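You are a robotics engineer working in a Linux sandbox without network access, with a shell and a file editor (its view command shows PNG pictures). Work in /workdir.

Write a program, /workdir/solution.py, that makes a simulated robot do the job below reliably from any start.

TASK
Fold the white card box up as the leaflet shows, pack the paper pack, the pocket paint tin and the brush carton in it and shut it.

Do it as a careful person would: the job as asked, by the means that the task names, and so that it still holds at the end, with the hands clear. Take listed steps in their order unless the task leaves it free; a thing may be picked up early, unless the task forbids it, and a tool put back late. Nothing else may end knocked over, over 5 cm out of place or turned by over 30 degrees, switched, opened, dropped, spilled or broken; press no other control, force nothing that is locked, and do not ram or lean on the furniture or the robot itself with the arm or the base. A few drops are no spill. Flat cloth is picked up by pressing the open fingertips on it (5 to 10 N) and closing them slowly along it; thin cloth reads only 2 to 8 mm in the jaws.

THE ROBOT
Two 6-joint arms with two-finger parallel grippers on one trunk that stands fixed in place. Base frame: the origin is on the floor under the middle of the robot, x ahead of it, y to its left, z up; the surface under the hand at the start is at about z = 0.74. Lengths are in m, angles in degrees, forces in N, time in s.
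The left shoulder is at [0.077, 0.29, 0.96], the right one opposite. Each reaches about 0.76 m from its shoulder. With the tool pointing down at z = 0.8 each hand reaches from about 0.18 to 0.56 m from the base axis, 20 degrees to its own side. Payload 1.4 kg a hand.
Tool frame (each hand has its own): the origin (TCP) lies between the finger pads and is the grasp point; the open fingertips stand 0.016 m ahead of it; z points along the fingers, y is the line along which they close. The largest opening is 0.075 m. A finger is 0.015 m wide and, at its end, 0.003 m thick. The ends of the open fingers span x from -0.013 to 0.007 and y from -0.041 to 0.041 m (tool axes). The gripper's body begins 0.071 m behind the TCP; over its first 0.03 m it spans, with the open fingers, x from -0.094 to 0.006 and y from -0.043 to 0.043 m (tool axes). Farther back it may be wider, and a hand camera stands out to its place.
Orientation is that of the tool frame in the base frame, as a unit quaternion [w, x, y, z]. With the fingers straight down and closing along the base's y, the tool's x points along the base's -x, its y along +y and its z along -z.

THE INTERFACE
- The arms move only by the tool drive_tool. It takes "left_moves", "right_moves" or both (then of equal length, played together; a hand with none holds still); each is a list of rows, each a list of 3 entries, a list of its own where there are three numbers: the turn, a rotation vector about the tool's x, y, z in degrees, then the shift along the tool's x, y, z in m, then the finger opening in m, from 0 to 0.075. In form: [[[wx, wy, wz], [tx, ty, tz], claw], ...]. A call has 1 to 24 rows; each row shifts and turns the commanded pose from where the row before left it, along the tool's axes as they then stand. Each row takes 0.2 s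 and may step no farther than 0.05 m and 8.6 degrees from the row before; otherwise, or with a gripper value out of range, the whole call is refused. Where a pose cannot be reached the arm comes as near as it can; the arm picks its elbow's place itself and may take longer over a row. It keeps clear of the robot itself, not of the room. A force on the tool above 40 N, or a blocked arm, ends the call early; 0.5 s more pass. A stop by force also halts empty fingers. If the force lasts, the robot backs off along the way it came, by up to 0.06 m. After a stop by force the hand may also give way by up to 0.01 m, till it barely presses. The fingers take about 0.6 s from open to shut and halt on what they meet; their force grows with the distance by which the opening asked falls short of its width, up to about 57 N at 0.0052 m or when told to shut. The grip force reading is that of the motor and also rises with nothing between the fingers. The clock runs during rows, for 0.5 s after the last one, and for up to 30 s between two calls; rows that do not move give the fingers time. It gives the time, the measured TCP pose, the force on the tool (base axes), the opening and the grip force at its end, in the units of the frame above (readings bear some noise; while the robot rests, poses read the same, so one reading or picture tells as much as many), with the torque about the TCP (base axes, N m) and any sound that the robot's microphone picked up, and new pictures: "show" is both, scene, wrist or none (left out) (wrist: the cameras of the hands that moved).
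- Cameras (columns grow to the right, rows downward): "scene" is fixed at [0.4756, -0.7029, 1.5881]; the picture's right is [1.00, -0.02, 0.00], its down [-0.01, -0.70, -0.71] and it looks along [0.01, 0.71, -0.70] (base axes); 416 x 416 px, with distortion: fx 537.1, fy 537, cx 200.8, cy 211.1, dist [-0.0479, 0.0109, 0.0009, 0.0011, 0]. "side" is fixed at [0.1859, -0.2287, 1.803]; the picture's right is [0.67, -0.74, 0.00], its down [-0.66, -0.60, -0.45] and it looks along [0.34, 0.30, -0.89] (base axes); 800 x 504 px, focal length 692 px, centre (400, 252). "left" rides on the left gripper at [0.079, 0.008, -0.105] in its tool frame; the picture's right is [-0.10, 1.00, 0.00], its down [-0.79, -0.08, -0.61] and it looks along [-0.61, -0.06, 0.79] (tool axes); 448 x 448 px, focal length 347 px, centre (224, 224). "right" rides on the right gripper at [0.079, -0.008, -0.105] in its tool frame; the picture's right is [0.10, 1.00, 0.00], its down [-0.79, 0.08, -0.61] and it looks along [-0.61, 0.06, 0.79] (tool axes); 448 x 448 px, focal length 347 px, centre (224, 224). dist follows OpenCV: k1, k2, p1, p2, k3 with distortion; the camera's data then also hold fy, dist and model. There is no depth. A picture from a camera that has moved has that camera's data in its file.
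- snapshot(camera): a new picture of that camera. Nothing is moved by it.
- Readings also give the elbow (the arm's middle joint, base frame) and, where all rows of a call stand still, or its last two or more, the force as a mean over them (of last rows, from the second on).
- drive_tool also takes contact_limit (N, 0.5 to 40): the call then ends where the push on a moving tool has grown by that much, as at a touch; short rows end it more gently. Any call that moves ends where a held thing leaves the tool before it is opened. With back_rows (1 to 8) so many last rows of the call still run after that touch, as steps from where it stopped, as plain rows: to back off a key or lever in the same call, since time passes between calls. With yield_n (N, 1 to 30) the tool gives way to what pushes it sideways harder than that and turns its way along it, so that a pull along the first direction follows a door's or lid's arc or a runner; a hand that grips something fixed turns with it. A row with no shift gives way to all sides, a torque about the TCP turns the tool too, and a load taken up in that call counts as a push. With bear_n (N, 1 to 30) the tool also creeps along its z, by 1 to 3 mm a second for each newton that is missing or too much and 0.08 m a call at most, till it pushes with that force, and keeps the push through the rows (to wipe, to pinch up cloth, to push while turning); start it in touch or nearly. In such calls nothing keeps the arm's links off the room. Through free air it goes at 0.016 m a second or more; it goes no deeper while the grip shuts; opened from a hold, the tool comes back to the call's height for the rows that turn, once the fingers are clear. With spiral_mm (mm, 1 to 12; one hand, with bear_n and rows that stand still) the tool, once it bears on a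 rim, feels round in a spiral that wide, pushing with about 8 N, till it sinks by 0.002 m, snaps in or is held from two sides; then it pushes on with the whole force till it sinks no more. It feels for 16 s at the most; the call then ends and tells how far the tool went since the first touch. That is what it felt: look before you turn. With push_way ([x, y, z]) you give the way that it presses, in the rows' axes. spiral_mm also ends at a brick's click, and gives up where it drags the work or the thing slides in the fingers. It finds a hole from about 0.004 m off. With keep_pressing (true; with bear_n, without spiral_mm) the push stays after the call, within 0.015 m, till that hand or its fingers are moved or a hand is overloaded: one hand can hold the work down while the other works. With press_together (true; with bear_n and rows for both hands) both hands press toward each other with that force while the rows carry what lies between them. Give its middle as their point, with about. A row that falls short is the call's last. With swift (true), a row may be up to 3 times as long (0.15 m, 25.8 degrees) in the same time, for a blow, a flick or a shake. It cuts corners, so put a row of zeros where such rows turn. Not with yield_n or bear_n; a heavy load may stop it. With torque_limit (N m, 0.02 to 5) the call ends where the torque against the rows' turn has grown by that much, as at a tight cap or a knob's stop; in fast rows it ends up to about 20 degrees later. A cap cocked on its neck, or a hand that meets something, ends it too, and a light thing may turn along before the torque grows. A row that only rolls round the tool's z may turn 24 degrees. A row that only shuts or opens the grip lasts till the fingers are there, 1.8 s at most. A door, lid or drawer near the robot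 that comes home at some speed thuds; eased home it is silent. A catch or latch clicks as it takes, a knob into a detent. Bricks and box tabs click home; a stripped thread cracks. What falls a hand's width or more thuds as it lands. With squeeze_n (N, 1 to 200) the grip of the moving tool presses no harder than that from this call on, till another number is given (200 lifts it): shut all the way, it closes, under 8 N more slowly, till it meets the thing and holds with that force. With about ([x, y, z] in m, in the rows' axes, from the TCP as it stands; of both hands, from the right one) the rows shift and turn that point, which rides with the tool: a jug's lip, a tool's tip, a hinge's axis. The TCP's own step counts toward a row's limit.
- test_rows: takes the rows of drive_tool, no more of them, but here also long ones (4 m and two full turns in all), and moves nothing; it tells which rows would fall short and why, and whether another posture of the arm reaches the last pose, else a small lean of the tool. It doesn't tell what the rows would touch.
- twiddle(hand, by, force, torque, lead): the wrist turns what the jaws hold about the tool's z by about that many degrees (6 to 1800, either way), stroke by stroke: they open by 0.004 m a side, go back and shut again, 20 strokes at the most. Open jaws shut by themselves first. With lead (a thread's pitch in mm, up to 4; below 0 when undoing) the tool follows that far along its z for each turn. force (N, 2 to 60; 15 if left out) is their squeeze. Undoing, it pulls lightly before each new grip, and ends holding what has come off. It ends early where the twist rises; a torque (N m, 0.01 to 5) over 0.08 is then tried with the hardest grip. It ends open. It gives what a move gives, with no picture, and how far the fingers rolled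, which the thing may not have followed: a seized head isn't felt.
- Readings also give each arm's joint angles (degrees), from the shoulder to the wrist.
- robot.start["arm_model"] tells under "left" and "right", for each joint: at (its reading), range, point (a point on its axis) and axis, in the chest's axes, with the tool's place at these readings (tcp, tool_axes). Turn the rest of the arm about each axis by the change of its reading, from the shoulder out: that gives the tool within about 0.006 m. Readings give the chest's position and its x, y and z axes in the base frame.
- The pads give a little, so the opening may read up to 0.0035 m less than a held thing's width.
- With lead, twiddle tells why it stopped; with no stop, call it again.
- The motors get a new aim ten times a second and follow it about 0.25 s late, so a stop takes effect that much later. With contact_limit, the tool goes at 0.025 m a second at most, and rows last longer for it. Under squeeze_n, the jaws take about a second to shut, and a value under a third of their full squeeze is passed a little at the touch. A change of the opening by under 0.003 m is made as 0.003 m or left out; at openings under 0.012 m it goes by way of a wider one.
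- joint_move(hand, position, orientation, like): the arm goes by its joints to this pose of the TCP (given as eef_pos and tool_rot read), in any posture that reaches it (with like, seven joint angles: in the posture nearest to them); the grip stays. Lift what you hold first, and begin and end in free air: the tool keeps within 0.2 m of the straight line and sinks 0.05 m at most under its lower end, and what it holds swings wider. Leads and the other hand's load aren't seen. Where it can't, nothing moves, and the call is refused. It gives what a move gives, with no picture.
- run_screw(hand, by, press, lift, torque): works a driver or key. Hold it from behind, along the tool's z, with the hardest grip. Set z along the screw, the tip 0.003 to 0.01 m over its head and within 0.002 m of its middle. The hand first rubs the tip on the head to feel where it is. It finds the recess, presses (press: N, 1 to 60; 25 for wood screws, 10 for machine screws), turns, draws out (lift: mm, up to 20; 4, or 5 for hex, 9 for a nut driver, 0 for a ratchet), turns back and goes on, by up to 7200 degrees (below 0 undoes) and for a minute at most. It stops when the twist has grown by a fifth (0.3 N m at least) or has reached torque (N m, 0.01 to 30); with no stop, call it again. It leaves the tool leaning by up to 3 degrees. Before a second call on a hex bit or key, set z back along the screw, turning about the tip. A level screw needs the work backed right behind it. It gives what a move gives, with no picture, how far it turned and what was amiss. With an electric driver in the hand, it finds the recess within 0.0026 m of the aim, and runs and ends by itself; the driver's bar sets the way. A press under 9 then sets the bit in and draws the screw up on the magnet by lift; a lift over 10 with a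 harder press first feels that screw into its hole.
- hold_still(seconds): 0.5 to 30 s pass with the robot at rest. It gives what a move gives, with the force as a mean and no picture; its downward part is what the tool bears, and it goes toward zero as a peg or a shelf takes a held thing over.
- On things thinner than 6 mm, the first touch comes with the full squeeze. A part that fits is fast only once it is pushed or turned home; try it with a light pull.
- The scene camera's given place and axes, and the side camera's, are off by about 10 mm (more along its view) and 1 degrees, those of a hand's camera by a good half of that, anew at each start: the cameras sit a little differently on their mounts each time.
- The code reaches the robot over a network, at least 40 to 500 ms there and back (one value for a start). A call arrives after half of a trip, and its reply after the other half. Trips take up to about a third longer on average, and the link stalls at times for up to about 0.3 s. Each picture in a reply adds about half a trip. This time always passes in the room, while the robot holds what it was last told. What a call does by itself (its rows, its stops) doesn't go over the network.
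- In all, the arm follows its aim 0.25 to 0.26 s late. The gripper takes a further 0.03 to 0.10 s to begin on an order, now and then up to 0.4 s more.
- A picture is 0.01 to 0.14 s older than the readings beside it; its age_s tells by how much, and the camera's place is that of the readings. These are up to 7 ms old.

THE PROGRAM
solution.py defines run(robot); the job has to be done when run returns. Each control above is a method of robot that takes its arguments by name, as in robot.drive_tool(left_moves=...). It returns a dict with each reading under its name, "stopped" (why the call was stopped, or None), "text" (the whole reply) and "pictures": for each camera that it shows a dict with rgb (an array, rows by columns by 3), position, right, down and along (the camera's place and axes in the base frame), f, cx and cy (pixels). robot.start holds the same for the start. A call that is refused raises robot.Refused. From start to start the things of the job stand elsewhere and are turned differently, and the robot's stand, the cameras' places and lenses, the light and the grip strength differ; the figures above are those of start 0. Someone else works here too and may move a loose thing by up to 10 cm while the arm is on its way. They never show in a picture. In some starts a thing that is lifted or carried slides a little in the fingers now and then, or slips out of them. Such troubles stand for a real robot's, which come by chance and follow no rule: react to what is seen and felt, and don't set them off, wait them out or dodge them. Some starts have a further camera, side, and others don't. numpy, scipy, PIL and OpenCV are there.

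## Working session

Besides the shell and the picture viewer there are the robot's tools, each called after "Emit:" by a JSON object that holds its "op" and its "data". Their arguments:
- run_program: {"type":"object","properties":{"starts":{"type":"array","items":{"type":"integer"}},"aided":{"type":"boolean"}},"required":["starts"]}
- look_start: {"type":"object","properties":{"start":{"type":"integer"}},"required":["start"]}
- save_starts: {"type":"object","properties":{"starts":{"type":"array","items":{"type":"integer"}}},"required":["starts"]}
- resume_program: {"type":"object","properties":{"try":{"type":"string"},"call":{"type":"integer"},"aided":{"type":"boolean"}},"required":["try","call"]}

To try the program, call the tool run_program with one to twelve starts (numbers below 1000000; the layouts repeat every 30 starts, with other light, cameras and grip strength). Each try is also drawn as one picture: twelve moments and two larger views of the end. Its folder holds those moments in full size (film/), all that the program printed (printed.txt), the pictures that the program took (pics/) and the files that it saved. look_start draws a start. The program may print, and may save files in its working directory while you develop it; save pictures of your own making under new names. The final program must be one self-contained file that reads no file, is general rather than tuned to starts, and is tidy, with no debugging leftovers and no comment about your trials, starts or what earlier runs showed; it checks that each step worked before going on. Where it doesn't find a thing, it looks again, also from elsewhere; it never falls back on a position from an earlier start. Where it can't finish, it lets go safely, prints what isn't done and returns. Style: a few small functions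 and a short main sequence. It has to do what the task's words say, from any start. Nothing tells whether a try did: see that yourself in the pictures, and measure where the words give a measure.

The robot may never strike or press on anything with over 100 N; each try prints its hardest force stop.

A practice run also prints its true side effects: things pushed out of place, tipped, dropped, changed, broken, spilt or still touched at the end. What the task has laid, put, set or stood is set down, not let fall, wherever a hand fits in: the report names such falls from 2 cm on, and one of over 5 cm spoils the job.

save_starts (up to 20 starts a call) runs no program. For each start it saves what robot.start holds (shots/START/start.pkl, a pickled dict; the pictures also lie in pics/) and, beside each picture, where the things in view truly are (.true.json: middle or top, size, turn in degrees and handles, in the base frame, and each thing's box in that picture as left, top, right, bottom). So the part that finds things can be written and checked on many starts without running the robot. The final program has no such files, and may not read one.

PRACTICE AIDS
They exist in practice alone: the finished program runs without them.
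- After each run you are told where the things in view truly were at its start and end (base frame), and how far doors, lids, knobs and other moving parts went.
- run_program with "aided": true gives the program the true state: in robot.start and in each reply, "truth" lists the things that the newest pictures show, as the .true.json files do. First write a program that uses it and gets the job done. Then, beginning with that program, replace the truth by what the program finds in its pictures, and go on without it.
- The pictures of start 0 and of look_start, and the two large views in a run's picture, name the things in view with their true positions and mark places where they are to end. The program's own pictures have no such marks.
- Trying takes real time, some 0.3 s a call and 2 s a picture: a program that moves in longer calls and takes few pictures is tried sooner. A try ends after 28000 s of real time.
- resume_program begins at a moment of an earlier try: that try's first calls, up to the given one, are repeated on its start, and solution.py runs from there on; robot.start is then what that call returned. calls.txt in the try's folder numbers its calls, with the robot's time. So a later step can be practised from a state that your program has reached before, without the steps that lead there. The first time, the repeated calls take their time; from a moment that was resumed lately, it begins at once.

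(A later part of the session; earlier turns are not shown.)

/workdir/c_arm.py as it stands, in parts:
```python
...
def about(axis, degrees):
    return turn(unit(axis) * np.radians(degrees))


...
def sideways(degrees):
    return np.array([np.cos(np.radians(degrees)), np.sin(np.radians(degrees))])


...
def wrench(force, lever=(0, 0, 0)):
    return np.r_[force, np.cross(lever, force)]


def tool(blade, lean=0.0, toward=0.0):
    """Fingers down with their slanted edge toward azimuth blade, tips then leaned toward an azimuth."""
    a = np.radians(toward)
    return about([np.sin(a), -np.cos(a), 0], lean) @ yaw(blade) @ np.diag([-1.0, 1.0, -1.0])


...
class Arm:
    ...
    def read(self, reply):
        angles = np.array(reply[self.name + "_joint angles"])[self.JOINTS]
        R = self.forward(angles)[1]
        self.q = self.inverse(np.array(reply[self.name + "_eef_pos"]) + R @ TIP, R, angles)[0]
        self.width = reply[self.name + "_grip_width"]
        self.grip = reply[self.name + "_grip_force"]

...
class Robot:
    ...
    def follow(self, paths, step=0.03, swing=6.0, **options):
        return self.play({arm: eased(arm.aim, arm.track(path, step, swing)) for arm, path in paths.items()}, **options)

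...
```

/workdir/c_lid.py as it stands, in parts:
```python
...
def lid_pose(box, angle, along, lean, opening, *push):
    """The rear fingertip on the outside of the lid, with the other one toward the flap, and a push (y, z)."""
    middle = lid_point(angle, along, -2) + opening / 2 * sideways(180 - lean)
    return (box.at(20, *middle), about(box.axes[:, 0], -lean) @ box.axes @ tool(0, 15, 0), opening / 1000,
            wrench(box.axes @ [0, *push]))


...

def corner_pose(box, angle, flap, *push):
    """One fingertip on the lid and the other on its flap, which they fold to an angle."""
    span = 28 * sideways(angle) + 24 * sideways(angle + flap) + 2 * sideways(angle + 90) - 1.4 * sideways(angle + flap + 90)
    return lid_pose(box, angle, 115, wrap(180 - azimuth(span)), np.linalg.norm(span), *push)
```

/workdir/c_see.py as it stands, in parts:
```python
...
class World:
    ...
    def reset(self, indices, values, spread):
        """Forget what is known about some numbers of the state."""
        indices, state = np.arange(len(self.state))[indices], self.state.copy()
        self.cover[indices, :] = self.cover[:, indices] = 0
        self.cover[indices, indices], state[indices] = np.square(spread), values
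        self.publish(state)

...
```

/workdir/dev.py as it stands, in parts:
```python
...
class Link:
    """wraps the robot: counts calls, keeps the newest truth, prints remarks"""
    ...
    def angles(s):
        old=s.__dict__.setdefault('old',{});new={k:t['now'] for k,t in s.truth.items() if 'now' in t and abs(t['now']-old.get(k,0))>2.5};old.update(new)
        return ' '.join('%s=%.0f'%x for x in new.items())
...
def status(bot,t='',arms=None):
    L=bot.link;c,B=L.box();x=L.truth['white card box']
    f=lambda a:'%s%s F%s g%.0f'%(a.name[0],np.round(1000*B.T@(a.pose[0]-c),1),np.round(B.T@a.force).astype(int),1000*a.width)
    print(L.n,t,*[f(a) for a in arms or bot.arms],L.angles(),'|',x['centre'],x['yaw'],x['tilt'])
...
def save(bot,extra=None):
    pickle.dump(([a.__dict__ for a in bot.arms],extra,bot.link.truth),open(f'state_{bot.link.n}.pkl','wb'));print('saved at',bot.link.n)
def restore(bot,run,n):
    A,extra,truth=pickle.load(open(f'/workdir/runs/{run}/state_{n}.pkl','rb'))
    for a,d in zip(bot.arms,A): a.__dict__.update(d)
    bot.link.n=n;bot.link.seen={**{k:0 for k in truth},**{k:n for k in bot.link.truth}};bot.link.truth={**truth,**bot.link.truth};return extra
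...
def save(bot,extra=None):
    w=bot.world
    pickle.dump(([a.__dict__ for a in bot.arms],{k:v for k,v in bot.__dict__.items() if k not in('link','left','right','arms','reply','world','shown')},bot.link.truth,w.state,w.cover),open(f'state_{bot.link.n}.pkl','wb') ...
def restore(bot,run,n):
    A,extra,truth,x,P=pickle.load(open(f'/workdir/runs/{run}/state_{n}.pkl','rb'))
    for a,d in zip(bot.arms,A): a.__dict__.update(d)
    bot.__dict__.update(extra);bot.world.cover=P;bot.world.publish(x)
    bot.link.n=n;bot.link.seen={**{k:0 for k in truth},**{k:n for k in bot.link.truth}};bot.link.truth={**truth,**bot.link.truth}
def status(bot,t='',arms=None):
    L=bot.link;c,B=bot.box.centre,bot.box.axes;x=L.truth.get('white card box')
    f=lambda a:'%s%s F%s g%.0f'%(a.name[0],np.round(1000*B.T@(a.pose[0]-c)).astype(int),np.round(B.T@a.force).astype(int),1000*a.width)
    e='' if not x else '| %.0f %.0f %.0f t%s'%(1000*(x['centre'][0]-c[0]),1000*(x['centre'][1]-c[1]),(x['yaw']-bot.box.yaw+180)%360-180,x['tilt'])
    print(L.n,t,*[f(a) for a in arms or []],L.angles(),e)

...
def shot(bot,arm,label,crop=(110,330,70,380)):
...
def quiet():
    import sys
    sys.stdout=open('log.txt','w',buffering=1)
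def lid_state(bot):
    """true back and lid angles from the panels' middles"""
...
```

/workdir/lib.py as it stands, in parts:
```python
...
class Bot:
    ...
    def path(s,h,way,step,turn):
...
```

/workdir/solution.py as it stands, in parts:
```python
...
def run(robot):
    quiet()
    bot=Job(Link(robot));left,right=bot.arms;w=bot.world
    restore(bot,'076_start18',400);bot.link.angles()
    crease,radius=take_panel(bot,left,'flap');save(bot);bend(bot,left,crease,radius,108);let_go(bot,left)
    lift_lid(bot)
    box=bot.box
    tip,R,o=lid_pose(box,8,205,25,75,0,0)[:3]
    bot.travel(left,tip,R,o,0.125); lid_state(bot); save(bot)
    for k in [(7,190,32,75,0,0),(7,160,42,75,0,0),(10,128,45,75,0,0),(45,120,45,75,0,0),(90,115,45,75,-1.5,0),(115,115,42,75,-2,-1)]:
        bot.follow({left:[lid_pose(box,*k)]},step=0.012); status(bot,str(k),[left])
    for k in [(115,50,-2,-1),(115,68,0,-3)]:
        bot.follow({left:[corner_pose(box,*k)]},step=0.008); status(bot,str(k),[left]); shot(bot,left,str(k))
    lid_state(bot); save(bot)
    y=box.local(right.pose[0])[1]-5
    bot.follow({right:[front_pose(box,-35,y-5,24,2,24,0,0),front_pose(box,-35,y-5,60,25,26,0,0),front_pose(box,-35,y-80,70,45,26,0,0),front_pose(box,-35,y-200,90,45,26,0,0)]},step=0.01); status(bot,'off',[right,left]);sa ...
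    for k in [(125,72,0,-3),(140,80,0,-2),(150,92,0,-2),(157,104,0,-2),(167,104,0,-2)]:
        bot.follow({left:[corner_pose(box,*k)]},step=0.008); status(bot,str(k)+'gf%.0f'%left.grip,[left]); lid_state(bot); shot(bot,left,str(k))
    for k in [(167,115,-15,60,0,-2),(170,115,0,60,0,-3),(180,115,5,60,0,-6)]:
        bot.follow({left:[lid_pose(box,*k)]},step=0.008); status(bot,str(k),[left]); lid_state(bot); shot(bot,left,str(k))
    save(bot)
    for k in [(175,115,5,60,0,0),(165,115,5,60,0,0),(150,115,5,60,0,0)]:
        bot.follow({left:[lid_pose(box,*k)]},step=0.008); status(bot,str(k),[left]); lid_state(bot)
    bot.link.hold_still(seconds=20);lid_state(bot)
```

```bash
cd /workdir && cat >> c_lid.py <<'E'


def clamp_pose(box, y, z, lean, opening, down=0):
    """The jaws across the left end of the front wall, where the wrist is out of the lid's way."""
    return box.at(-58, y, z), about(box.axes[:, 0], lean) @ box.axes @ tool(0, 32, 0), opening / 1000, wrench(-down * UP)
E
python3 - <<'E'
s=open('/workdir/solution.py').read()
a=s.index("    restore(");b=s.index("    for k in [(7,190")
s=s[:a]+'''    restore(bot,'082_start18',439);bot.link.angles()
    box=bot.box
    bot.follow({right:[(None,None,0.03,FREE)]*3+[clamp_pose(box,-73,24,0,30)]+[clamp_pose(box,-73,24,0,0)]*3+[clamp_pose(box,-73,24,0,0,8)]},step=0.01);status(bot,'clamp',[right])
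'''+s[b:]
s=s.replace("(115,115,42,75,-2,-1)","(106,115,45,75,-1.5,0)").replace("[(115,50,-2,-1),(115,68,0,-3)]","[(106,56,-1.5,0),(106,76,0,-3.5)]")
a=s.index("    y=box.local");b=s.index("; status(bot,'off'")
s=s[:a]+"    bot.follow({right:[clamp_pose(box,-73,24,0,22)]*3+[clamp_pose(box,-77,65,15,22),clamp_pose(box,-150,75,35,22),clamp_pose(box,-270,95,35,22)]},step=0.01)"+s[b:]
s=s.replace("[(125,72,0,-3),","[(115,76,0,-3),(125,76,0,-2.5),")
open('/workdir/solution.py','w').write(s)
E
```

```text
(no output)
```

Emit:
{"op": "resume_program", "data": {"try": "082_start18", "call": 439, "aided": true}}

```text
start 18: the program ran to its end; ended at 898 s after 49 calls; force stops 0; side effects: kit box lid is still touched; picture: runs/083_start18/film.png
truly, at the start (base frame, m): white card box middle [0.425, 0.082, 0.741], turned 0.0 degrees; paper pack middle [0.293, -0.107, 0.748], turned 147.0 degrees; white card box inside top [0.425, 0.083, 0.743], turned 0.0 degrees; pocket paint tin middle [0.311, -0.221, 0.749], turned -162.0 degrees; brush carton middle [0.585, -0.137, 0.748], turned -134.0 degrees; white card box left side middle [0.313, 0.081, 0.741], turned to 0.0 degrees (shut 90.0, open 0.0); white card box left back ear middle [0.313, 0.182, 0.741], turned to 0.0 degrees (shut 90.0, open 0.0); white card box left front ear middle [0.313, -0.021, 0.741], turned to -0.0 degrees (shut 90.0, open 0.0); white card box back wall middle [0.424, 0.183, 0.741], turned to -0.0 degrees (shut 90.0, open 0.0); white card box front wall middle [0.425, -0.02, 0.741], turned to -0.0 degrees (shut 90.0, open 0.0); white card box wall top middle [0.425, -0.049, 0.741], turned to -0.0 degrees (shut 90.0, open 0.0); white card box left lid wing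 middle [0.323, 0.283, 0.741], turned to 0.0 degrees (shut 90.0, open 0.0); white card box inner wall middle [0.425, -0.077, 0.741], turned to -0.0 degrees (shut 90.0, open 0.0); white card box lid middle [0.424, 0.28, 0.741], turned to 0.0 degrees (shut 90.0, open 0.0); white card box right side middle [0.536, 0.082, 0.741], turned to 0.0 degrees (shut 90.0, open 0.0); white card box right back ear middle [0.536, 0.183, 0.741], turned to 0.0 degrees (shut 90.0, open 0.0)
truly, at the end (base frame, m): white card box middle [0.4, 0.181, 0.742], turned -3.0 degrees; paper pack middle [0.293, -0.107, 0.748], turned 147.0 degrees; pocket paint tin middle [0.311, -0.221, 0.749], turned -162.0 degrees; brush carton middle [0.585, -0.137, 0.748], turned -134.0 degrees; white card box lid flap middle [0.396, 0.113, 0.848], turned to 35.5 degrees (shut 90.0, open 0.0); white card box wall top middle [0.396, 0.108, 0.792], turned to 75.5 degrees (shut 90.0, open 0.0); white card box lid middle [0.401, 0.198, 0.822], turned to 70.2 degrees (shut 90.0, open 0.0); white card box front wall middle [0.396, 0.105, 0.767], turned to 89.6 degrees (shut 90.0, open 0.0); white card box right lid wing middle [0.482, 0.182, 0.806], turned to 89.9 degrees (shut 90.0, open 0.0); white card box right side middle [0.487, 0.177, 0.767], turned to 89.0 degrees (shut 90.0, open 0.0); white card box left lid wing middle [0.317, 0.191, 0.806], turned to 87.2 degrees (shut 90.0, open 0.0); white card box left side middle [0.313, 0.186, 0.767], turned to 89.1 degrees (shut 90.0, open 0.0); white card box back wall middle [0.404, 0.26, 0.767], turned to 84.7 degrees (shut 90.0, open 0.0); leaflet middle [0.755, 0.184, 0.873], turned -103.0 degrees
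truly, parts that move: white card box left side turns from 90 (shut) to 0 (open) degrees: 0 at the start, 0 to 89.1 on the way, 89.1 at the end; white card box left back ear turns from 90 (shut) to 0 (open) degrees: 0 at the start, 0 to 90.4 on the way, 90.4 at the end; white card box left front ear turns from 90 (shut) to 0 (open) degrees: -0 at the start, -0 to 89.8 on the way, 89.6 at the end; white card box back wall turns from 90 (shut) to 0 (open) degrees: -0 at the start, -2 to 90.5 on the way, 84.7 at the end; white card box front wall turns from 90 (shut) to 0 (open) degrees: -0 at the start, -0 to 90.3 on the way, 89.6 at the end; white card box wall top turns from 90 (shut) to 0 (open) degrees: -0 at the start, -0 to 79.6 on the way, 75.5 at the end; white card box left lid wing turns from 90 (shut) to 0 (open) degrees: 0 at the start, 0 to 87.7 on the way, 87.2 at the end; white card box inner wall turns from 90 (shut) to 0 (open) degrees: -0 at the start, -0 to 103.4 on the way, 103.4 at the end
```

```bash
cd /workdir && cat runs/083_start18/log.txt | cut -c1-150
```

```text
440 clamp r(-62,-73,18)F(-0,-0,-5)g8  | 13 -2 -1 t0
441 (7, 190, 32, 75, 0, 0) l(21,284,48)F(-0,1,4)g75  | 13 -2 -1 t0
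442 (7, 160, 42, 75, 0, 0) l(20,259,49)F(0,1,3)g75  | 13 -2 -1 t0
443 (10, 128, 45, 75, 0, 0) l(18,226,54)F(2,-1,0)g75 back=12 | 13 -2 -1 t0
444 (45, 120, 45, 75, 0, 0) l(21,179,138)F(0,-1,2)g75 back=34 lid=7 | 14 -2 -2 t0
445 (90, 115, 45, 75, -1.5, 0) l(19,61,188)F(1,-1,1)g75 lid=10 | 14 -3 -2 t0
446 (106, 115, 45, 75, -1.5, 0) l(20,22,188)F(1,-3,-1)g75 back=90 | 14 -4 -2 t0
447 (106, 56, -1.5, 0) l(23,28,185)F(-0,0,1)g48 flap=53 | 15 -5 -3 t0
449 (106, 76, 0, -3.5) l(23,32,186)F(1,-3,-8)g43  | 15 -5 -3 t0
      back 90 [76 27] lid 12 [ 60 121] flap 54 [ 25 199] LW 87  RW 90 
saved at 451
453 off r(-57,-269,94)F(-5,-7,8)g21 l(22,33,181)F(-0,-0,-2)g43 top=76 flap=74 | 13 -8 -3 t0
saved at 453
454 (115, 76, 0, -3)gf2 l(19,9,164)F(-0,1,-0)g43 lid=21 flap=90 | 12 -8 -4 t0
      back 90 [76 27] lid 21 [ 49 118] flap 90 [  4 177] LW 87  RW 90 
457 (125, 76, 0, -2.5)gf1 l(17,-11,151)F(-0,1,-2)g43 lid=32 | 12 -8 -4 t0
      back 90 [76 27] lid 32 [ 37 112] flap 88 [-19 161] LW 87  RW 90 
460 (140, 80, 0, -2)gf0 l(16,-35,123)F(-0,1,0)g43 lid=51 flap=85 | 13 -5 -3 t0
      back 90 [76 27] lid 51 [20 96] flap 85 [-49 126] LW 87  RW 90 
463 (150, 92, 0, -2)gf0 l(16,-43,100)F(-1,0,2)g38 lid=65 flap=75 | 13 6 -3 t0
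      back 90 [76 27] lid 65 [11 81] flap 75 [-67  95] LW 87  RW 90 
466 (157, 104, 0, -2)gf0 l(16,-47,83)F(-0,0,2)g34 lid=74 flap=70 | 13 11 -2 t0
      back 90 [76 27] lid 74 [ 7 71] flap 70 [-73  74] LW 87  RW 90 
469 (167, 104, 0, -2)gf0 l(17,-54,66)F(0,0,-1)g34 lid=81 flap=65 | 13 11 -2 t0
      back 90 [77 27] lid 81 [ 6 63] flap 65 [-76  57] LW 87  RW 90 
472 (167, 115, -15, 60, 0, -2) l(13,-59,66)F(1,-0,-4)g60 flap=60 | 12 8 -2 t0
      back 90 [76 27] lid 81 [ 5 63] flap 60 [-78  58] LW 87  RW 90 
475 (170, 115, 0, 60, 0, -3) l(12,-59,66)F(0,-1,-2)g60 lid=83 flap=53 | 12 8 -2 t0
      back 90 [76 27] lid 83 [ 5 59] flap 53 [-80  52] LW 88  RW 90 
478 (180, 115, 5, 60, 0, -6) l(11,-60,57)F(3,-3,-15)g60 lid=87 flap=16 | 12 8 -2 t0
      back 90 [76 27] lid 87 [ 5 54] flap 16 [-86  52] LW 88  RW 90 
saved at 480
481 (175, 115, 5, 60, 0, 0) l(13,-62,63)F(-0,-1,5)g60 flap=29 | 12 7 -2 t0
      back 90 [76 27] lid 86 [ 5 56] flap 29 [-85  50] LW 88  RW 90 
483 (165, 115, 5, 60, 0, 0) l(18,-63,80)F(-2,1,8)g60 lid=80 flap=36 | 13 6 -2 t0
      back 89 [77 27] lid 80 [ 8 65] flap 36 [-81  70] LW 88  RW 90 
485 (150, 115, 5, 60, 0, 0) l(18,-51,109)F(-1,1,7)g60 back=85 lid=70 RB=90 | 13 6 -2 t0
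      back 85 [79 27] lid 70 [17 82] flap 36 [-68 108] LW 87  RW 90 
      back 85 [79 27] lid 70 [17 82] flap 36 [-68 108] LW 87  RW 90 
```

View /workdir/runs/083_start18/shots.png

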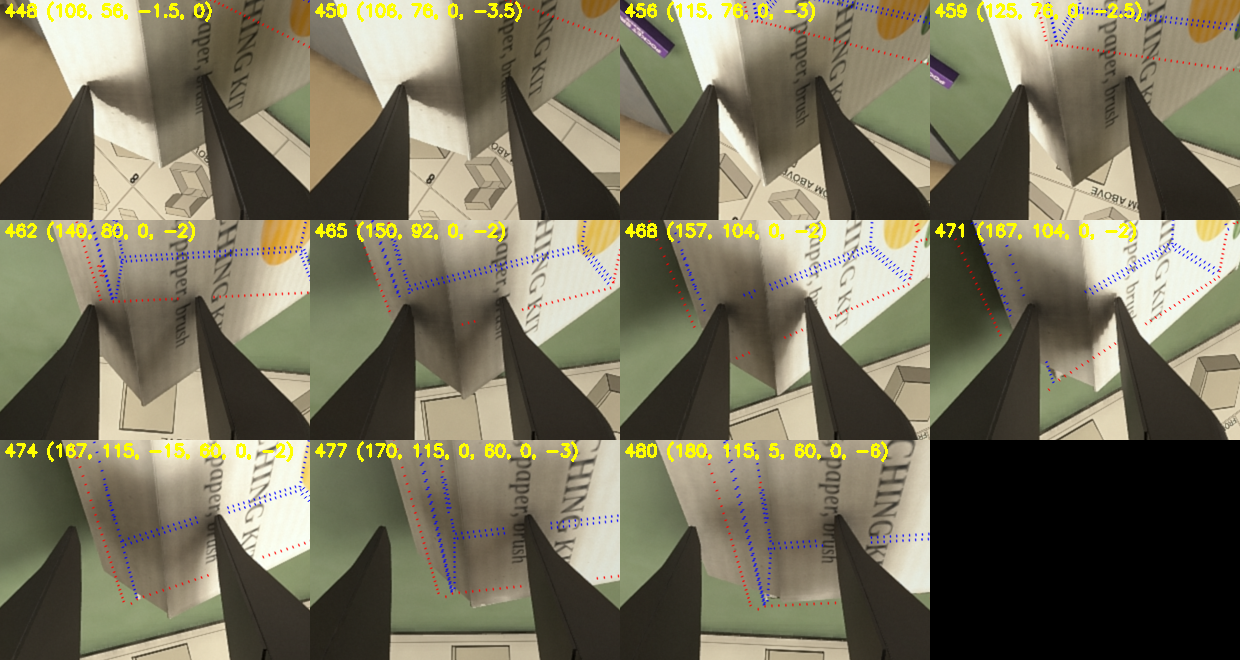

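```bash
cd /workdir && python3 - <<'E'
s=open('c_lid.py').read()
s=s.replace("def corner_pose(box, angle, flap, *push)","def corner_pose(box, angle, flap, radius, *push)").replace("24 * sideways(angle + flap)","radius * sideways(angle + flap)")
open('c_lid.py','w').write(s)
E
cat > solution.py <<'E'
import sys; sys.path.insert(0,'/workdir')
from c_lid import *
from dev import *
def run(robot):
    quiet()
    bot=Job(Link(robot));left,right=bot.arms;w=bot.world
    restore(bot,'083_start18',453);bot.link.angles()
    w.reset(w.PLACE,w.state[w.PLACE]+[-3,-7,-3],2)
    box=bot.box
    bot.follow({left:[corner_pose(box,*k) for k in [(115,76,24,0,-3),(125,76,24,0,-2.5)]]+[lid_pose(box,135,115,22,50,0,-2),lid_pose(box,148,115,12,66,0,-2)]},step=0.008); status(bot,'rear',[left]); lid_state(bot); shot(bot,left,'rear'); save(bot)
    for k in [(148,60,35),(148,70,33),(148,80,31),(148,92,28),(148,104,25),(148,115,22),(158,115,22)]:
        bot.follow({left:[corner_pose(box,*k,0,-2)]},step=0.008); status(bot,str(k)+'gf%.0f'%left.grip,[left]); shot(bot,left,str(k))
E
```

```text
(no output)
```

Emit:
{"op": "resume_program", "data": {"try": "083_start18", "call": 453, "aided": true}}

```text
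start 18: the program ran to its end; ended at 867 s after 17 calls; force stops 0; side effects: kit box flap is still touched; picture: runs/084_start18/film.png
truly, at the start (base frame, m): white card box middle [0.425, 0.082, 0.741], turned 0.0 degrees; paper pack middle [0.293, -0.107, 0.748], turned 147.0 degrees; white card box inside top [0.425, 0.083, 0.743], turned 0.0 degrees; pocket paint tin middle [0.311, -0.221, 0.749], turned -162.0 degrees; brush carton middle [0.585, -0.137, 0.748], turned -134.0 degrees; white card box left side middle [0.313, 0.081, 0.741], turned to 0.0 degrees (shut 90.0, open 0.0); white card box left back ear middle [0.313, 0.182, 0.741], turned to 0.0 degrees (shut 90.0, open 0.0); white card box left front ear middle [0.313, -0.021, 0.741], turned to -0.0 degrees (shut 90.0, open 0.0); white card box back wall middle [0.424, 0.183, 0.741], turned to -0.0 degrees (shut 90.0, open 0.0); white card box front wall middle [0.425, -0.02, 0.741], turned to -0.0 degrees (shut 90.0, open 0.0); white card box wall top middle [0.425, -0.049, 0.741], turned to -0.0 degrees (shut 90.0, open 0.0); white card box left lid wing middle [0.323, 0.283, 0.741], turned to 0.0 degrees (shut 90.0, open 0.0); white card box inner wall middle [0.425, -0.077, 0.741], turned to -0.0 degrees (shut 90.0, open 0.0); white card box lid middle [0.424, 0.28, 0.741], turned to 0.0 degrees (shut 90.0, open 0.0); white card box right side middle [0.536, 0.082, 0.741], turned to 0.0 degrees (shut 90.0, open 0.0); white card box right back ear middle [0.536, 0.183, 0.741], turned to 0.0 degrees (shut 90.0, open 0.0)
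truly, at the end (base frame, m): white card box middle [0.396, 0.184, 0.741], turned -4.0 degrees; paper pack middle [0.293, -0.107, 0.748], turned 147.0 degrees; pocket paint tin middle [0.311, -0.221, 0.749], turned -162.0 degrees; brush carton middle [0.585, -0.137, 0.748], turned -134.0 degrees; white card box lid flap middle [0.391, 0.109, 0.812], turned to 66.6 degrees (shut 90.0, open 0.0); white card box wall top middle [0.391, 0.11, 0.792], turned to 75.7 degrees (shut 90.0, open 0.0); white card box inner wall middle [0.391, 0.114, 0.769], turned to 103.3 degrees (shut 90.0, open 0.0); white card box front wall middle [0.391, 0.107, 0.767], turned to 89.6 degrees (shut 90.0, open 0.0); white card box lid middle [0.396, 0.191, 0.81], turned to 74.7 degrees (shut 90.0, open 0.0); white card box right lid wing middle [0.478, 0.177, 0.792], turned to 89.9 degrees (shut 90.0, open 0.0); white card box right side middle [0.483, 0.178, 0.767], turned to 88.8 degrees (shut 90.0, open 0.0); white card box left lid wing middle [0.313, 0.189, 0.792], turned to 87.1 degrees (shut 90.0, open 0.0); white card box left side middle [0.309, 0.19, 0.767], turned to 88.6 degrees (shut 90.0, open 0.0); white card box back wall middle [0.401, 0.26, 0.767], turned to 90.5 degrees (shut 90.0, open 0.0); leaflet middle [0.755, 0.184, 0.873], turned -103.0 degrees
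truly, parts that move: white card box left side turns from 90 (shut) to 0 (open) degrees: 0 at the start, 0 to 88.8 on the way, 88.6 at the end; white card box left back ear turns from 90 (shut) to 0 (open) degrees: 0 at the start, 0 to 90.4 on the way, 90.4 at the end; white card box left front ear turns from 90 (shut) to 0 (open) degrees: -0 at the start, -0 to 89.8 on the way, 89.6 at the end; white card box back wall turns from 90 (shut) to 0 (open) degrees: -0 at the start, -0 to 90.5 on the way, 90.5 at the end; white card box front wall turns from 90 (shut) to 0 (open) degrees: -0 at the start, -0 to 90.3 on the way, 89.6 at the end; white card box wall top turns from 90 (shut) to 0 (open) degrees: -0 at the start, -0 to 79.3 on the way, 75.7 at the end; white card box left lid wing turns from 90 (shut) to 0 (open) degrees: 0 at the start, 0 to 87.1 on the way, 87.1 at the end; white card box inner wall turns from 90 (shut) to 0 (open) degrees: -0 at the start, -0 to 103.3 on the way, 103.3 at the end
```

```bash
cd /workdir && cat runs/084_start18/log.txt | cut -c1-150
```

```text
454 rear l(15,-47,113)F(-1,0,1)g66 lid=57 flap=60 | 11 -7 -1 t0
      back 90 [76 27] lid 57 [16 90] flap 60 [-62 119] LW 87  RW 90 
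saved at 456
457 (148, 60, 35)gf0 l(16,-50,107)F(-1,1,2)g56 lid=60 flap=68 | 11 -9 -1 t0
459 (148, 70, 33)gf0 l(16,-48,104)F(-1,1,3)g52  | 11 -2 -1 t0
461 (148, 80, 31)gf0 l(16,-46,103)F(-1,1,2)g48 lid=63 | 11 3 -1 t0
463 (148, 92, 28)gf0 l(16,-44,102)F(-0,1,1)g42  | 11 8 -1 t0
465 (148, 104, 25)gf0 l(17,-40,102)F(-1,0,2)g36  | 11 12 -0 t0
467 (148, 115, 22)gf0 l(18,-37,103)F(0,1,-3)g30  | 11 14 -0 t0
469 (158, 115, 22)gf0 l(17,-45,82)F(-0,-0,1)g30 lid=75 | 12 16 -0 t0
```

View /workdir/runs/084_start18/shots.png

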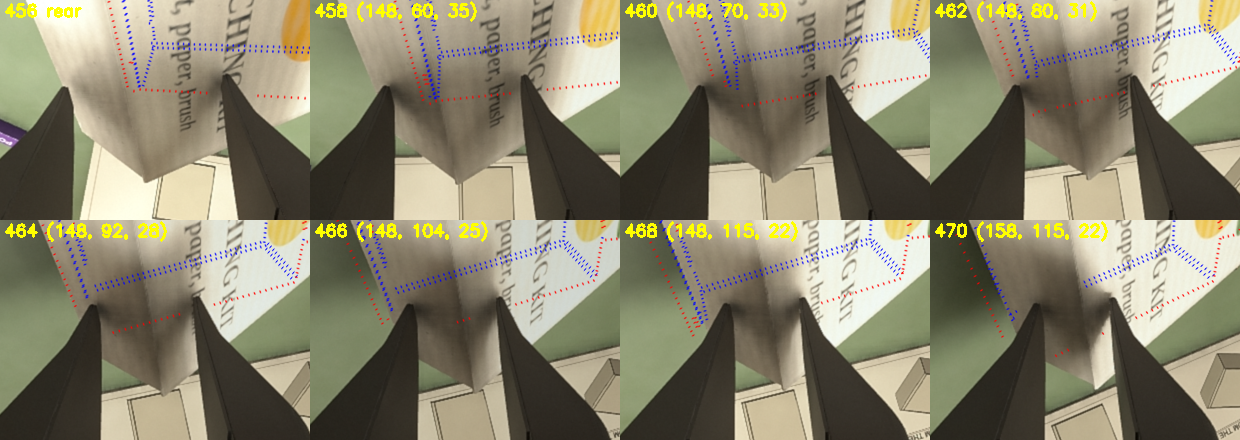

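```bash
cd /workdir && ls && wc -l c_*.py dev.py solution.py && cat c_arm.py
```

```text
__pycache__
apex.py
armfit.py
c_arm.py
c_box.py
c_fold.py
c_job.py
c_lid.py
c_roll.py
c_see.py
dev.py
fits.pkl
flat.py
lay.pkl
lib.py
mont.py
pics
refine.py
runs
s_main.py
shots
solution.py
start0
t2.py
t_ang.py
t_c.py
t_find.py
t_fric.py
t_guard.py
t_hand.py
t_hold.py
t_ik.py
t_lay.py
t_lid.py
t_one.py
t_plan.py
t_plan2.py
t_plan3.py
t_plan4.py
t_reach.py
t_reloc.py
t_scan.py
t_top.py
v
  352 c_arm.py
  145 c_box.py
  303 c_fold.py
   92 c_job.py
   44 c_lid.py
   92 c_roll.py
  307 c_see.py
  129 dev.py
   12 solution.py
 1476 total
import itertools
import re

import cv2
import numpy as np
from scipy.ndimage import map_coordinates
from scipy.spatial.transform import Rotation

TABLE = 0.74
OPEN = 0.075
TIP = np.array([0.002, 0.0, 0.016])      # middle of the fingertips in the tool frame
UP = np.array([0.0, 0.0, 1.0])
FREE = np.zeros(6)                       # force and torque of a hand that pushes on nothing


class Failed(Exception):
    """A step could not be completed."""


# ---------------------------------------------------------------- geometry

def unit(v):
    v = np.asarray(v, float)
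    return v / np.linalg.norm(v)


def turn(rotvec):
    return cv2.Rodrigues(np.asarray(rotvec, float))[0]


def rotvec(R):
    return Rotation.from_matrix(R).as_rotvec()


def about(axis, degrees):
    return turn(unit(axis) * np.radians(degrees))


def yaw(degrees):
    return about(UP, degrees)


def sideways(degrees):
    return np.array([np.cos(np.radians(degrees)), np.sin(np.radians(degrees))])


def squared(R):
    u, _, vt = np.linalg.svd(np.asarray(R, float))
    return u @ vt


def wrap(degrees):
    return (degrees + 180.0) % 360.0 - 180.0


def cross(a, b):
    return a[..., [1, 2, 0]] * b[..., [2, 0, 1]] - a[..., [2, 0, 1]] * b[..., [1, 2, 0]]


def wrench(force, lever=(0, 0, 0)):
    return np.r_[force, np.cross(lever, force)]


def tool(blade, lean=0.0, toward=0.0):
    """Fingers down with their slanted edge toward azimuth blade, tips then leaned toward an azimuth."""
    a = np.radians(toward)
    return about([np.sin(a), -np.cos(a), 0], lean) @ yaw(blade) @ np.diag([-1.0, 1.0, -1.0])


# ---------------------------------------------------------------- arms

class Arm:
    """Kinematics of one arm, with the errors of its joint readings and its friction."""

    JOINTS = [0, 1, 3, 4, 5, 6]
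    LAG = np.array([0.33, 0.45, 0.8, 0.55, 0.65, 0.58])       # deg by which a moving joint trails
    DRAG = 0.085                                              # more of that at the shoulder, per N m
    STIFFNESS = np.array([80, 80, 80, 10, 10, 10.0])          # N m per rad
    # joint zeros and their drift with posture (deg), sag (deg per N m), camera turn (deg) and shift (mm)
    SPREAD = np.array([1.2, 1.5, 1.5, 2.0, 2.0, 1.5, 0.12, 0.12, 0.15, 0.25, 0.25, 0.25,
                       0.12, 0.2, 0.5, 0.6, 0.6, 0.6, 4.5, 4.5, 4.5])

    def __init__(self, start, name):
        model, chest = start["arm_model"][name], np.array(start["chest position"])
        self.name = name
        self.zero = np.array(model["at"])[self.JOINTS]
        self.low, self.high = np.array(model["range"])[self.JOINTS].T
        self.low[2] = 22.0                   # a stretched elbow moves in jerks
        self.points = np.array(model["point"])[self.JOINTS] + chest
        self.axes = np.array([unit(model["axis"][j]) for j in self.JOINTS])
        self.home = squared(np.array(model["tool_axes"]).T)
        self.home_tip = np.array(model["tcp"]) + chest + self.home @ TIP
        self.error = np.zeros(len(self.SPREAD))
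        self.q = self.zero.copy()
        self.read(start)
        self.command = self.forward(self.q)[:2]
        self.aim = self.q.copy()
        self.heading = np.zeros(6)
        self.opening = min(self.width, OPEN)
        self.push = FREE

    def forward(self, q):
        R, t, points, axes = np.eye(3), np.zeros(3), [], []
        for point, axis, angle in zip(self.points, self.axes, np.radians(q - self.zero)):
            points.append(R @ point + t)
            axes.append(R @ axis)
            step = turn(axis * angle)
            t, R = R @ (point - step @ point) + t, R @ step
        return R @ self.home_tip + t, R @ self.home, np.array(points), np.array(axes)

    def inverse(self, tip, R, q, lever=0.2):
        """Joint angles for a fingertip pose, and by how much they miss it; a turn counts as at this lever."""
        for _ in range(50):
            p, S, points, axes = self.forward(q)
            miss = np.r_[tip - p, lever * rotvec(R @ S.T)]
            if np.abs(miss).max() < 2e-5:
                break
            J = np.r_[cross(axes, p - points).T, lever * axes.T]
            for _ in range(3):
                step = np.degrees(np.linalg.solve(J.T @ J + 2e-5 * np.eye(6), J.T @ miss))
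                stuck = ((q <= self.low) & (step < 0)) | ((q >= self.high) & (step > 0))
                if not stuck.any():
                    break
                J = J * ~stuck
            moved = np.clip(q + step * min(1.0, 25 / (np.abs(step).max() + 1e-9)), self.low, self.high)
            if np.abs(moved - q).max() < 1e-3:
                break
            q = moved
        return q, np.linalg.norm(miss)

    def load(self, q):
        """Gravity torque on the shoulder, elbow and wrist."""
        _, R, points, axes = self.forward(q)
        masses = [(1.2, (points[1] + points[2]) / 2), (0.9, (points[2] + points[3]) / 2),
                  (0.45, points[4]), (1.0, points[5] + 0.05 * R[:, 2])]
        return np.array([sum(axes[j] @ cross(c - points[j], -9.8 * m * UP) for m, c in masses[j - 1:])
                         for j in (1, 2, 3)])

    def bend(self, load, error=None):
        """True minus read joint angles."""
        error = self.error if error is None else error
        return error[:6] + error[6:12] + np.r_[0, error[12:15] * load, 0, 0]

    def true_pose(self, q):
        return self.forward(q + self.bend(self.load(q)))[:2]

    def limbs(self):
        """Balls (x, y, z, radius) that cover the arm."""
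        tip, R, points, _ = self.forward(self.q + self.bend(self.load(self.q)))
        hand = [tip + R @ p for p in ([0, 0, -0.13], [0.08, 0, -0.12], [-0.065, 0, -0.1], [0, 0, -0.015])]
        rods = [(points[1], points[2], 0.05), (points[2], points[3], 0.05), (points[3], points[4], 0.055),
                (points[4], hand[0], 0.05), (hand[0], hand[1], 0.035), (hand[0], hand[2], 0.05),
                (hand[2], hand[3], 0.012 + self.width / 2)]
        return np.array([[*p, radius] for a, b, radius in rods for p in np.linspace(a, b, 6)])

    def hull(self, q):
        """Balls (x, y, z, radius) that the other arm has to keep out of."""
        tip, R, points, axes = self.forward(q)
        body, wrist = tip + R @ [-0.046, 0, -0.12], tip + R @ [-0.046, 0, -0.182]
        shoulder, elbow, cuff = (points[j] + axes[j] * ((wrist - points[j]) @ axes[j]) for j in (1, 2, 3))
        rods = [(tip, tip + R @ [-0.03, 0, -0.08], 0.02), (body, wrist, 0.047), (wrist, cuff, 0.045),
                (wrist - 0.04 * axes[4], wrist + 0.04 * axes[4], 0.045), (cuff, elbow, 0.047), (elbow, shoulder, 0.045),
                (body, tip + R @ [0.095, 0, -0.115], 0.02)]
        return np.array([[*p, radius] for a, b, radius in rods for p in np.linspace(a, b, 7)])

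    def solve(self, tip, R, near, lever=0.2):
        q, miss = self.inverse(tip, R, near + self.error[:6], lever)
        return q - self.bend(self.load(q)), miss

    def posture(self, tip, R):
        """Joint angles for a fingertip pose, found afresh, or None if it is out of reach."""
        out = tip - 0.2 * R[:, 2] - self.points[0]
        seed = np.array([np.degrees(np.arctan2(out[1], out[0])) * self.axes[0, 2], 45, 90, 45, 90, 0.0])
        S = self.forward(seed)[1]
        seed[5] = np.clip(np.degrees(rotvec(S.T @ R) @ S.T @ self.forward(seed)[3][5]), -110, 110)
        q, miss = self.solve(tip, R, seed)
        return q if miss < 0.0005 and np.all((q > self.low + 2) & (q < self.high - 2)) else None

    def read(self, reply):
        angles = np.array(reply[self.name + "_joint angles"])[self.JOINTS]
        R = self.forward(angles)[1]
        self.q = self.inverse(np.array(reply[self.name + "_eef_pos"]) + R @ TIP, R, angles)[0]
        self.width = reply[self.name + "_grip_width"]
        self.grip = reply[self.name + "_grip_force"]

    @property
    def pose(self):
        return self.true_pose(self.q)

    @property
    def goal(self):
        return self.true_pose(self.aim)

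    def track(self, waypoints, step, swing):
        """Joint angles, openings and pushes along straight lines through (tip, orientation, opening, push)."""
        (p, R), opening, push, q, out = self.goal, self.opening, self.push, self.aim, []
        for waypoint in waypoints:
            p1, R1, opening, push1 = (old if new is None else new for old, new in
                                      zip((p, R, opening, push), (*waypoint, None, None, None, None)))
            twist = rotvec(R.T @ R1)
            degrees = np.degrees(np.linalg.norm(twist)) + np.linalg.norm(self.give(q) @ (push1 - push))
            count = max(1, int(np.ceil(max(np.linalg.norm(p1 - p) / step, degrees / swing) - 1e-3)))
            for share in np.arange(1, count + 1) / count:
                pose = p + (p1 - p) * share, R @ turn(twist * share)
                q, miss = self.solve(*pose, q)
                if miss > 0.001:
                    q, miss = self.solve(*pose, q, 0.02)
                    print('    at limit', self.name, np.round(q), round(miss, 4))
                    if miss > 0.008:
                        raise Failed(f"the {self.name} hand does not reach there")
                out.append((q, opening, push + (push1 - push) * share))
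            p, R, push = p1, R1, np.array(push1, float)
        return out

    def give(self, q):
        """Degrees that each joint gives per unit of force and torque that the fingertips exert."""
        tip, _, points, axes = self.forward(q)
        return np.degrees(np.c_[cross(axes, tip - points), axes] / self.STIFFNESS[:, None])

    def compliance(self):
        """Metres that the fingertips give per newton."""
        tip, _, points, axes = self.forward(self.q)
        levers = cross(axes, tip - points)
        return levers.T @ (levers / self.STIFFNESS[:, None])

    def row(self, q, opening, push):
        """The next row toward joint angles q; each joint is led by its friction lag and by what it gives."""
        self.heading = np.where(np.abs(q - self.aim) > 0.04, np.sign(q - self.aim), self.heading)
        lag = self.LAG + [0, self.DRAG * abs(self.load(q)[0]), 0, 0, 0, 0]
        self.sent = np.clip(q + lag * self.heading + self.give(q) @ push, self.low + 0.3, self.high - 0.3)
        p1, R1 = self.forward(self.sent)[:2]
        p, R = self.command
        twist, shift = np.degrees(rotvec(R.T @ R1)), R.T @ (p1 - R1 @ TIP - p + R @ TIP)
        twist *= min(1.0, 8.5 / (np.linalg.norm(twist) + 1e-9))
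        shift *= min(1.0, 0.049 / (np.linalg.norm(shift) + 1e-9))
        R1 = R @ turn(np.radians(twist))
        self.command = (p - R @ TIP + R @ shift + R1 @ TIP, R1)
        self.aim, self.opening, self.push = q, float(np.clip(opening, 0.0, OPEN)), push
        return [twist.tolist(), shift.tolist(), self.opening]


def clearance(a, b):
    """The gap between two sets of balls."""
    return np.min(np.linalg.norm(a[:, None, :3] - b[:, :3], axis=2) - a[:, None, 3] - b[:, 3])


def hand_points(tip, R, opening):
    """Points on the outside of a hand, leaving out the last 15 mm of its fingers."""
    points = []
    for depth in (15, 22, 29, 36, 43, 50, 55, 59, 75, 90, 120):
        blade = np.interp(depth, [0, 28, 50, 55, 59], [10, 30, 52, 66, 98])
        half = 500 * opening + 3 + 0.2 * depth if depth < 80 else 45
        points += [(-b, y, -depth) for b in np.linspace(-7, blade, 2 + int(blade / 9)) for y in (-half, half)]
    points += [(x, y, z) for x in (40, 65, 95) for y in (-18, 18) for z in (-105, -135)]
    return tip + np.array(points) @ R.T / 1000


def eased(q0, track):
    """The track with its last rows slowed down, so that the arm does not overshoot."""
    q1 = track[-1][0]
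    q0 = track[-2][0] if len(track) > 1 else q0
    size = np.abs(q1 - q0).max()
    shares = [0.6, 0.9] if size > 2.0 else [0.75] if size > 0.8 else []
    return track[:-1] + [(q0 + share * (q1 - q0), *track[-1][1:]) for share in shares] + track[-1:]


class Robot:
    """Both arms, moved by the true poses of their fingertips."""

    def __init__(self, link):
        self.link = link
        self.left, self.right = Arm(link.start, "left"), Arm(link.start, "right")
        self.arms = (self.left, self.right)
        self.reply, self.clicks = link.start, 0

    def take(self, reply):
        self.reply = reply
        self.clicks += "".join(re.findall(r"heard:.*", reply["text"])).count("click")
        for arm in self.arms:
            arm.read(reply)

    def play(self, tracks, holding=False, **options):
        """Send the tracks; False if the robot stopped or held an arm back. Card may slip out unless holding."""
        first, count = 0, max(map(len, tracks.values()))
        while first < count:
            last = min(first + 24, count)
            rows = {arm.name + "_moves": [arm.row(*track[min(k, len(track) - 1)]) for k in range(first, last)]
                    for arm, track in tracks.items()}
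            self.take(self.link.drive_tool(**rows, **options))
            stop, first = self.reply["stopped"] or "", last
            if not stop and "out of reach" not in self.reply["text"]:
                continue
            for arm in self.arms if stop else tracks:
                arm.command, arm.heading = arm.forward(arm.q)[:2], np.zeros(6)
            pressing = {arm: [(arm.aim, arm.opening, arm.push)] * 3 for arm in self.arms
                        if arm not in tracks and arm.push.any()}
            if "left the tool" in stop and not holding:
                done = last - len(next(iter(rows.values()))) + int(re.search(r"row (\d+)", stop)[1])
                rest = {arm: [track[min(done, len(track)) - 1]] * 2 + track[done:] for arm, track in tracks.items()}
                return self.play({**rest, **pressing}, **options)
            for arm in tracks:
                arm.aim, arm.push = arm.q, FREE
            if stop and pressing:
                self.play(pressing)
            return False
        return True

    def follow(self, paths, step=0.03, swing=6.0, **options):
        return self.play({arm: eased(arm.aim, arm.track(path, step, swing)) for arm, path in paths.items()}, **options)

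    def move(self, arm, tip=None, R=None, opening=None, push=None, **options):
        return self.follow({arm: [(tip, R, opening, push)]}, **options)

    def guide(self, arm, path, spare=(3, 8), near=0.003, tries=3):
        """Follow a path pose by pose, adding some force (across, upright) while the fingertips lag behind."""
        extra, limit = np.zeros(3), np.array(spare)[[0, 0, 1]]
        for tip, R, opening, push in path:
            for _ in range(tries):
                if not self.move(arm, tip, R, opening, push + wrench(extra), step=0.008, swing=4):
                    return False
                miss = tip - arm.pose[0]
                extra = np.clip(extra + 0.6 * np.linalg.solve(arm.compliance(), miss), -limit, limit)
                if np.linalg.norm(miss) < near:
                    break
            self.trace(arm, miss, extra)
        return np.linalg.norm(miss) < 2 * near

    def trace(self, arm, miss, extra):
        from dev import status
        status(self, 'miss %.0f %.0f' % (1000 * miss[1], 1000 * miss[2]), [arm])

    def retreat(self, arm, path):
        """Follow a path out of contact, going on with its last pose if the robot stops."""
        for _ in range(4):
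            if self.follow({arm: path}, squeeze_n=200):
                return
            path = [(arm.goal[0] + 0.015 * UP, None, path[0][2]), path[-1]]
        raise Failed(f"the {arm.name} hand does not come free")

    def swing(self, arm, q, opening=None):
        """Go straight through the joint angles, in free air."""
        path = np.linspace(arm.aim, q, 12)
        poses = [arm.forward(step)[:2] for step in path]
        count = 1 + int(11 * max(max(np.linalg.norm(b[0] - a[0]) / 0.04, np.linalg.norm(rotvec(a[1].T @ b[1])) / 0.125)
                                 for a, b in zip(poses, poses[1:])))
        opening = arm.opening if opening is None else opening
        steps = np.linspace(arm.aim, q, count + 1)[1:]
        if not self.play({arm: eased(arm.aim, [(step, opening, FREE) for step in steps])}):
            return False
        miss = np.clip(arm.pose[0] - arm.goal[0], -0.004, 0.004)
        arm.command = arm.command[0] + 0.25 * miss, arm.command[1]
        return True
```

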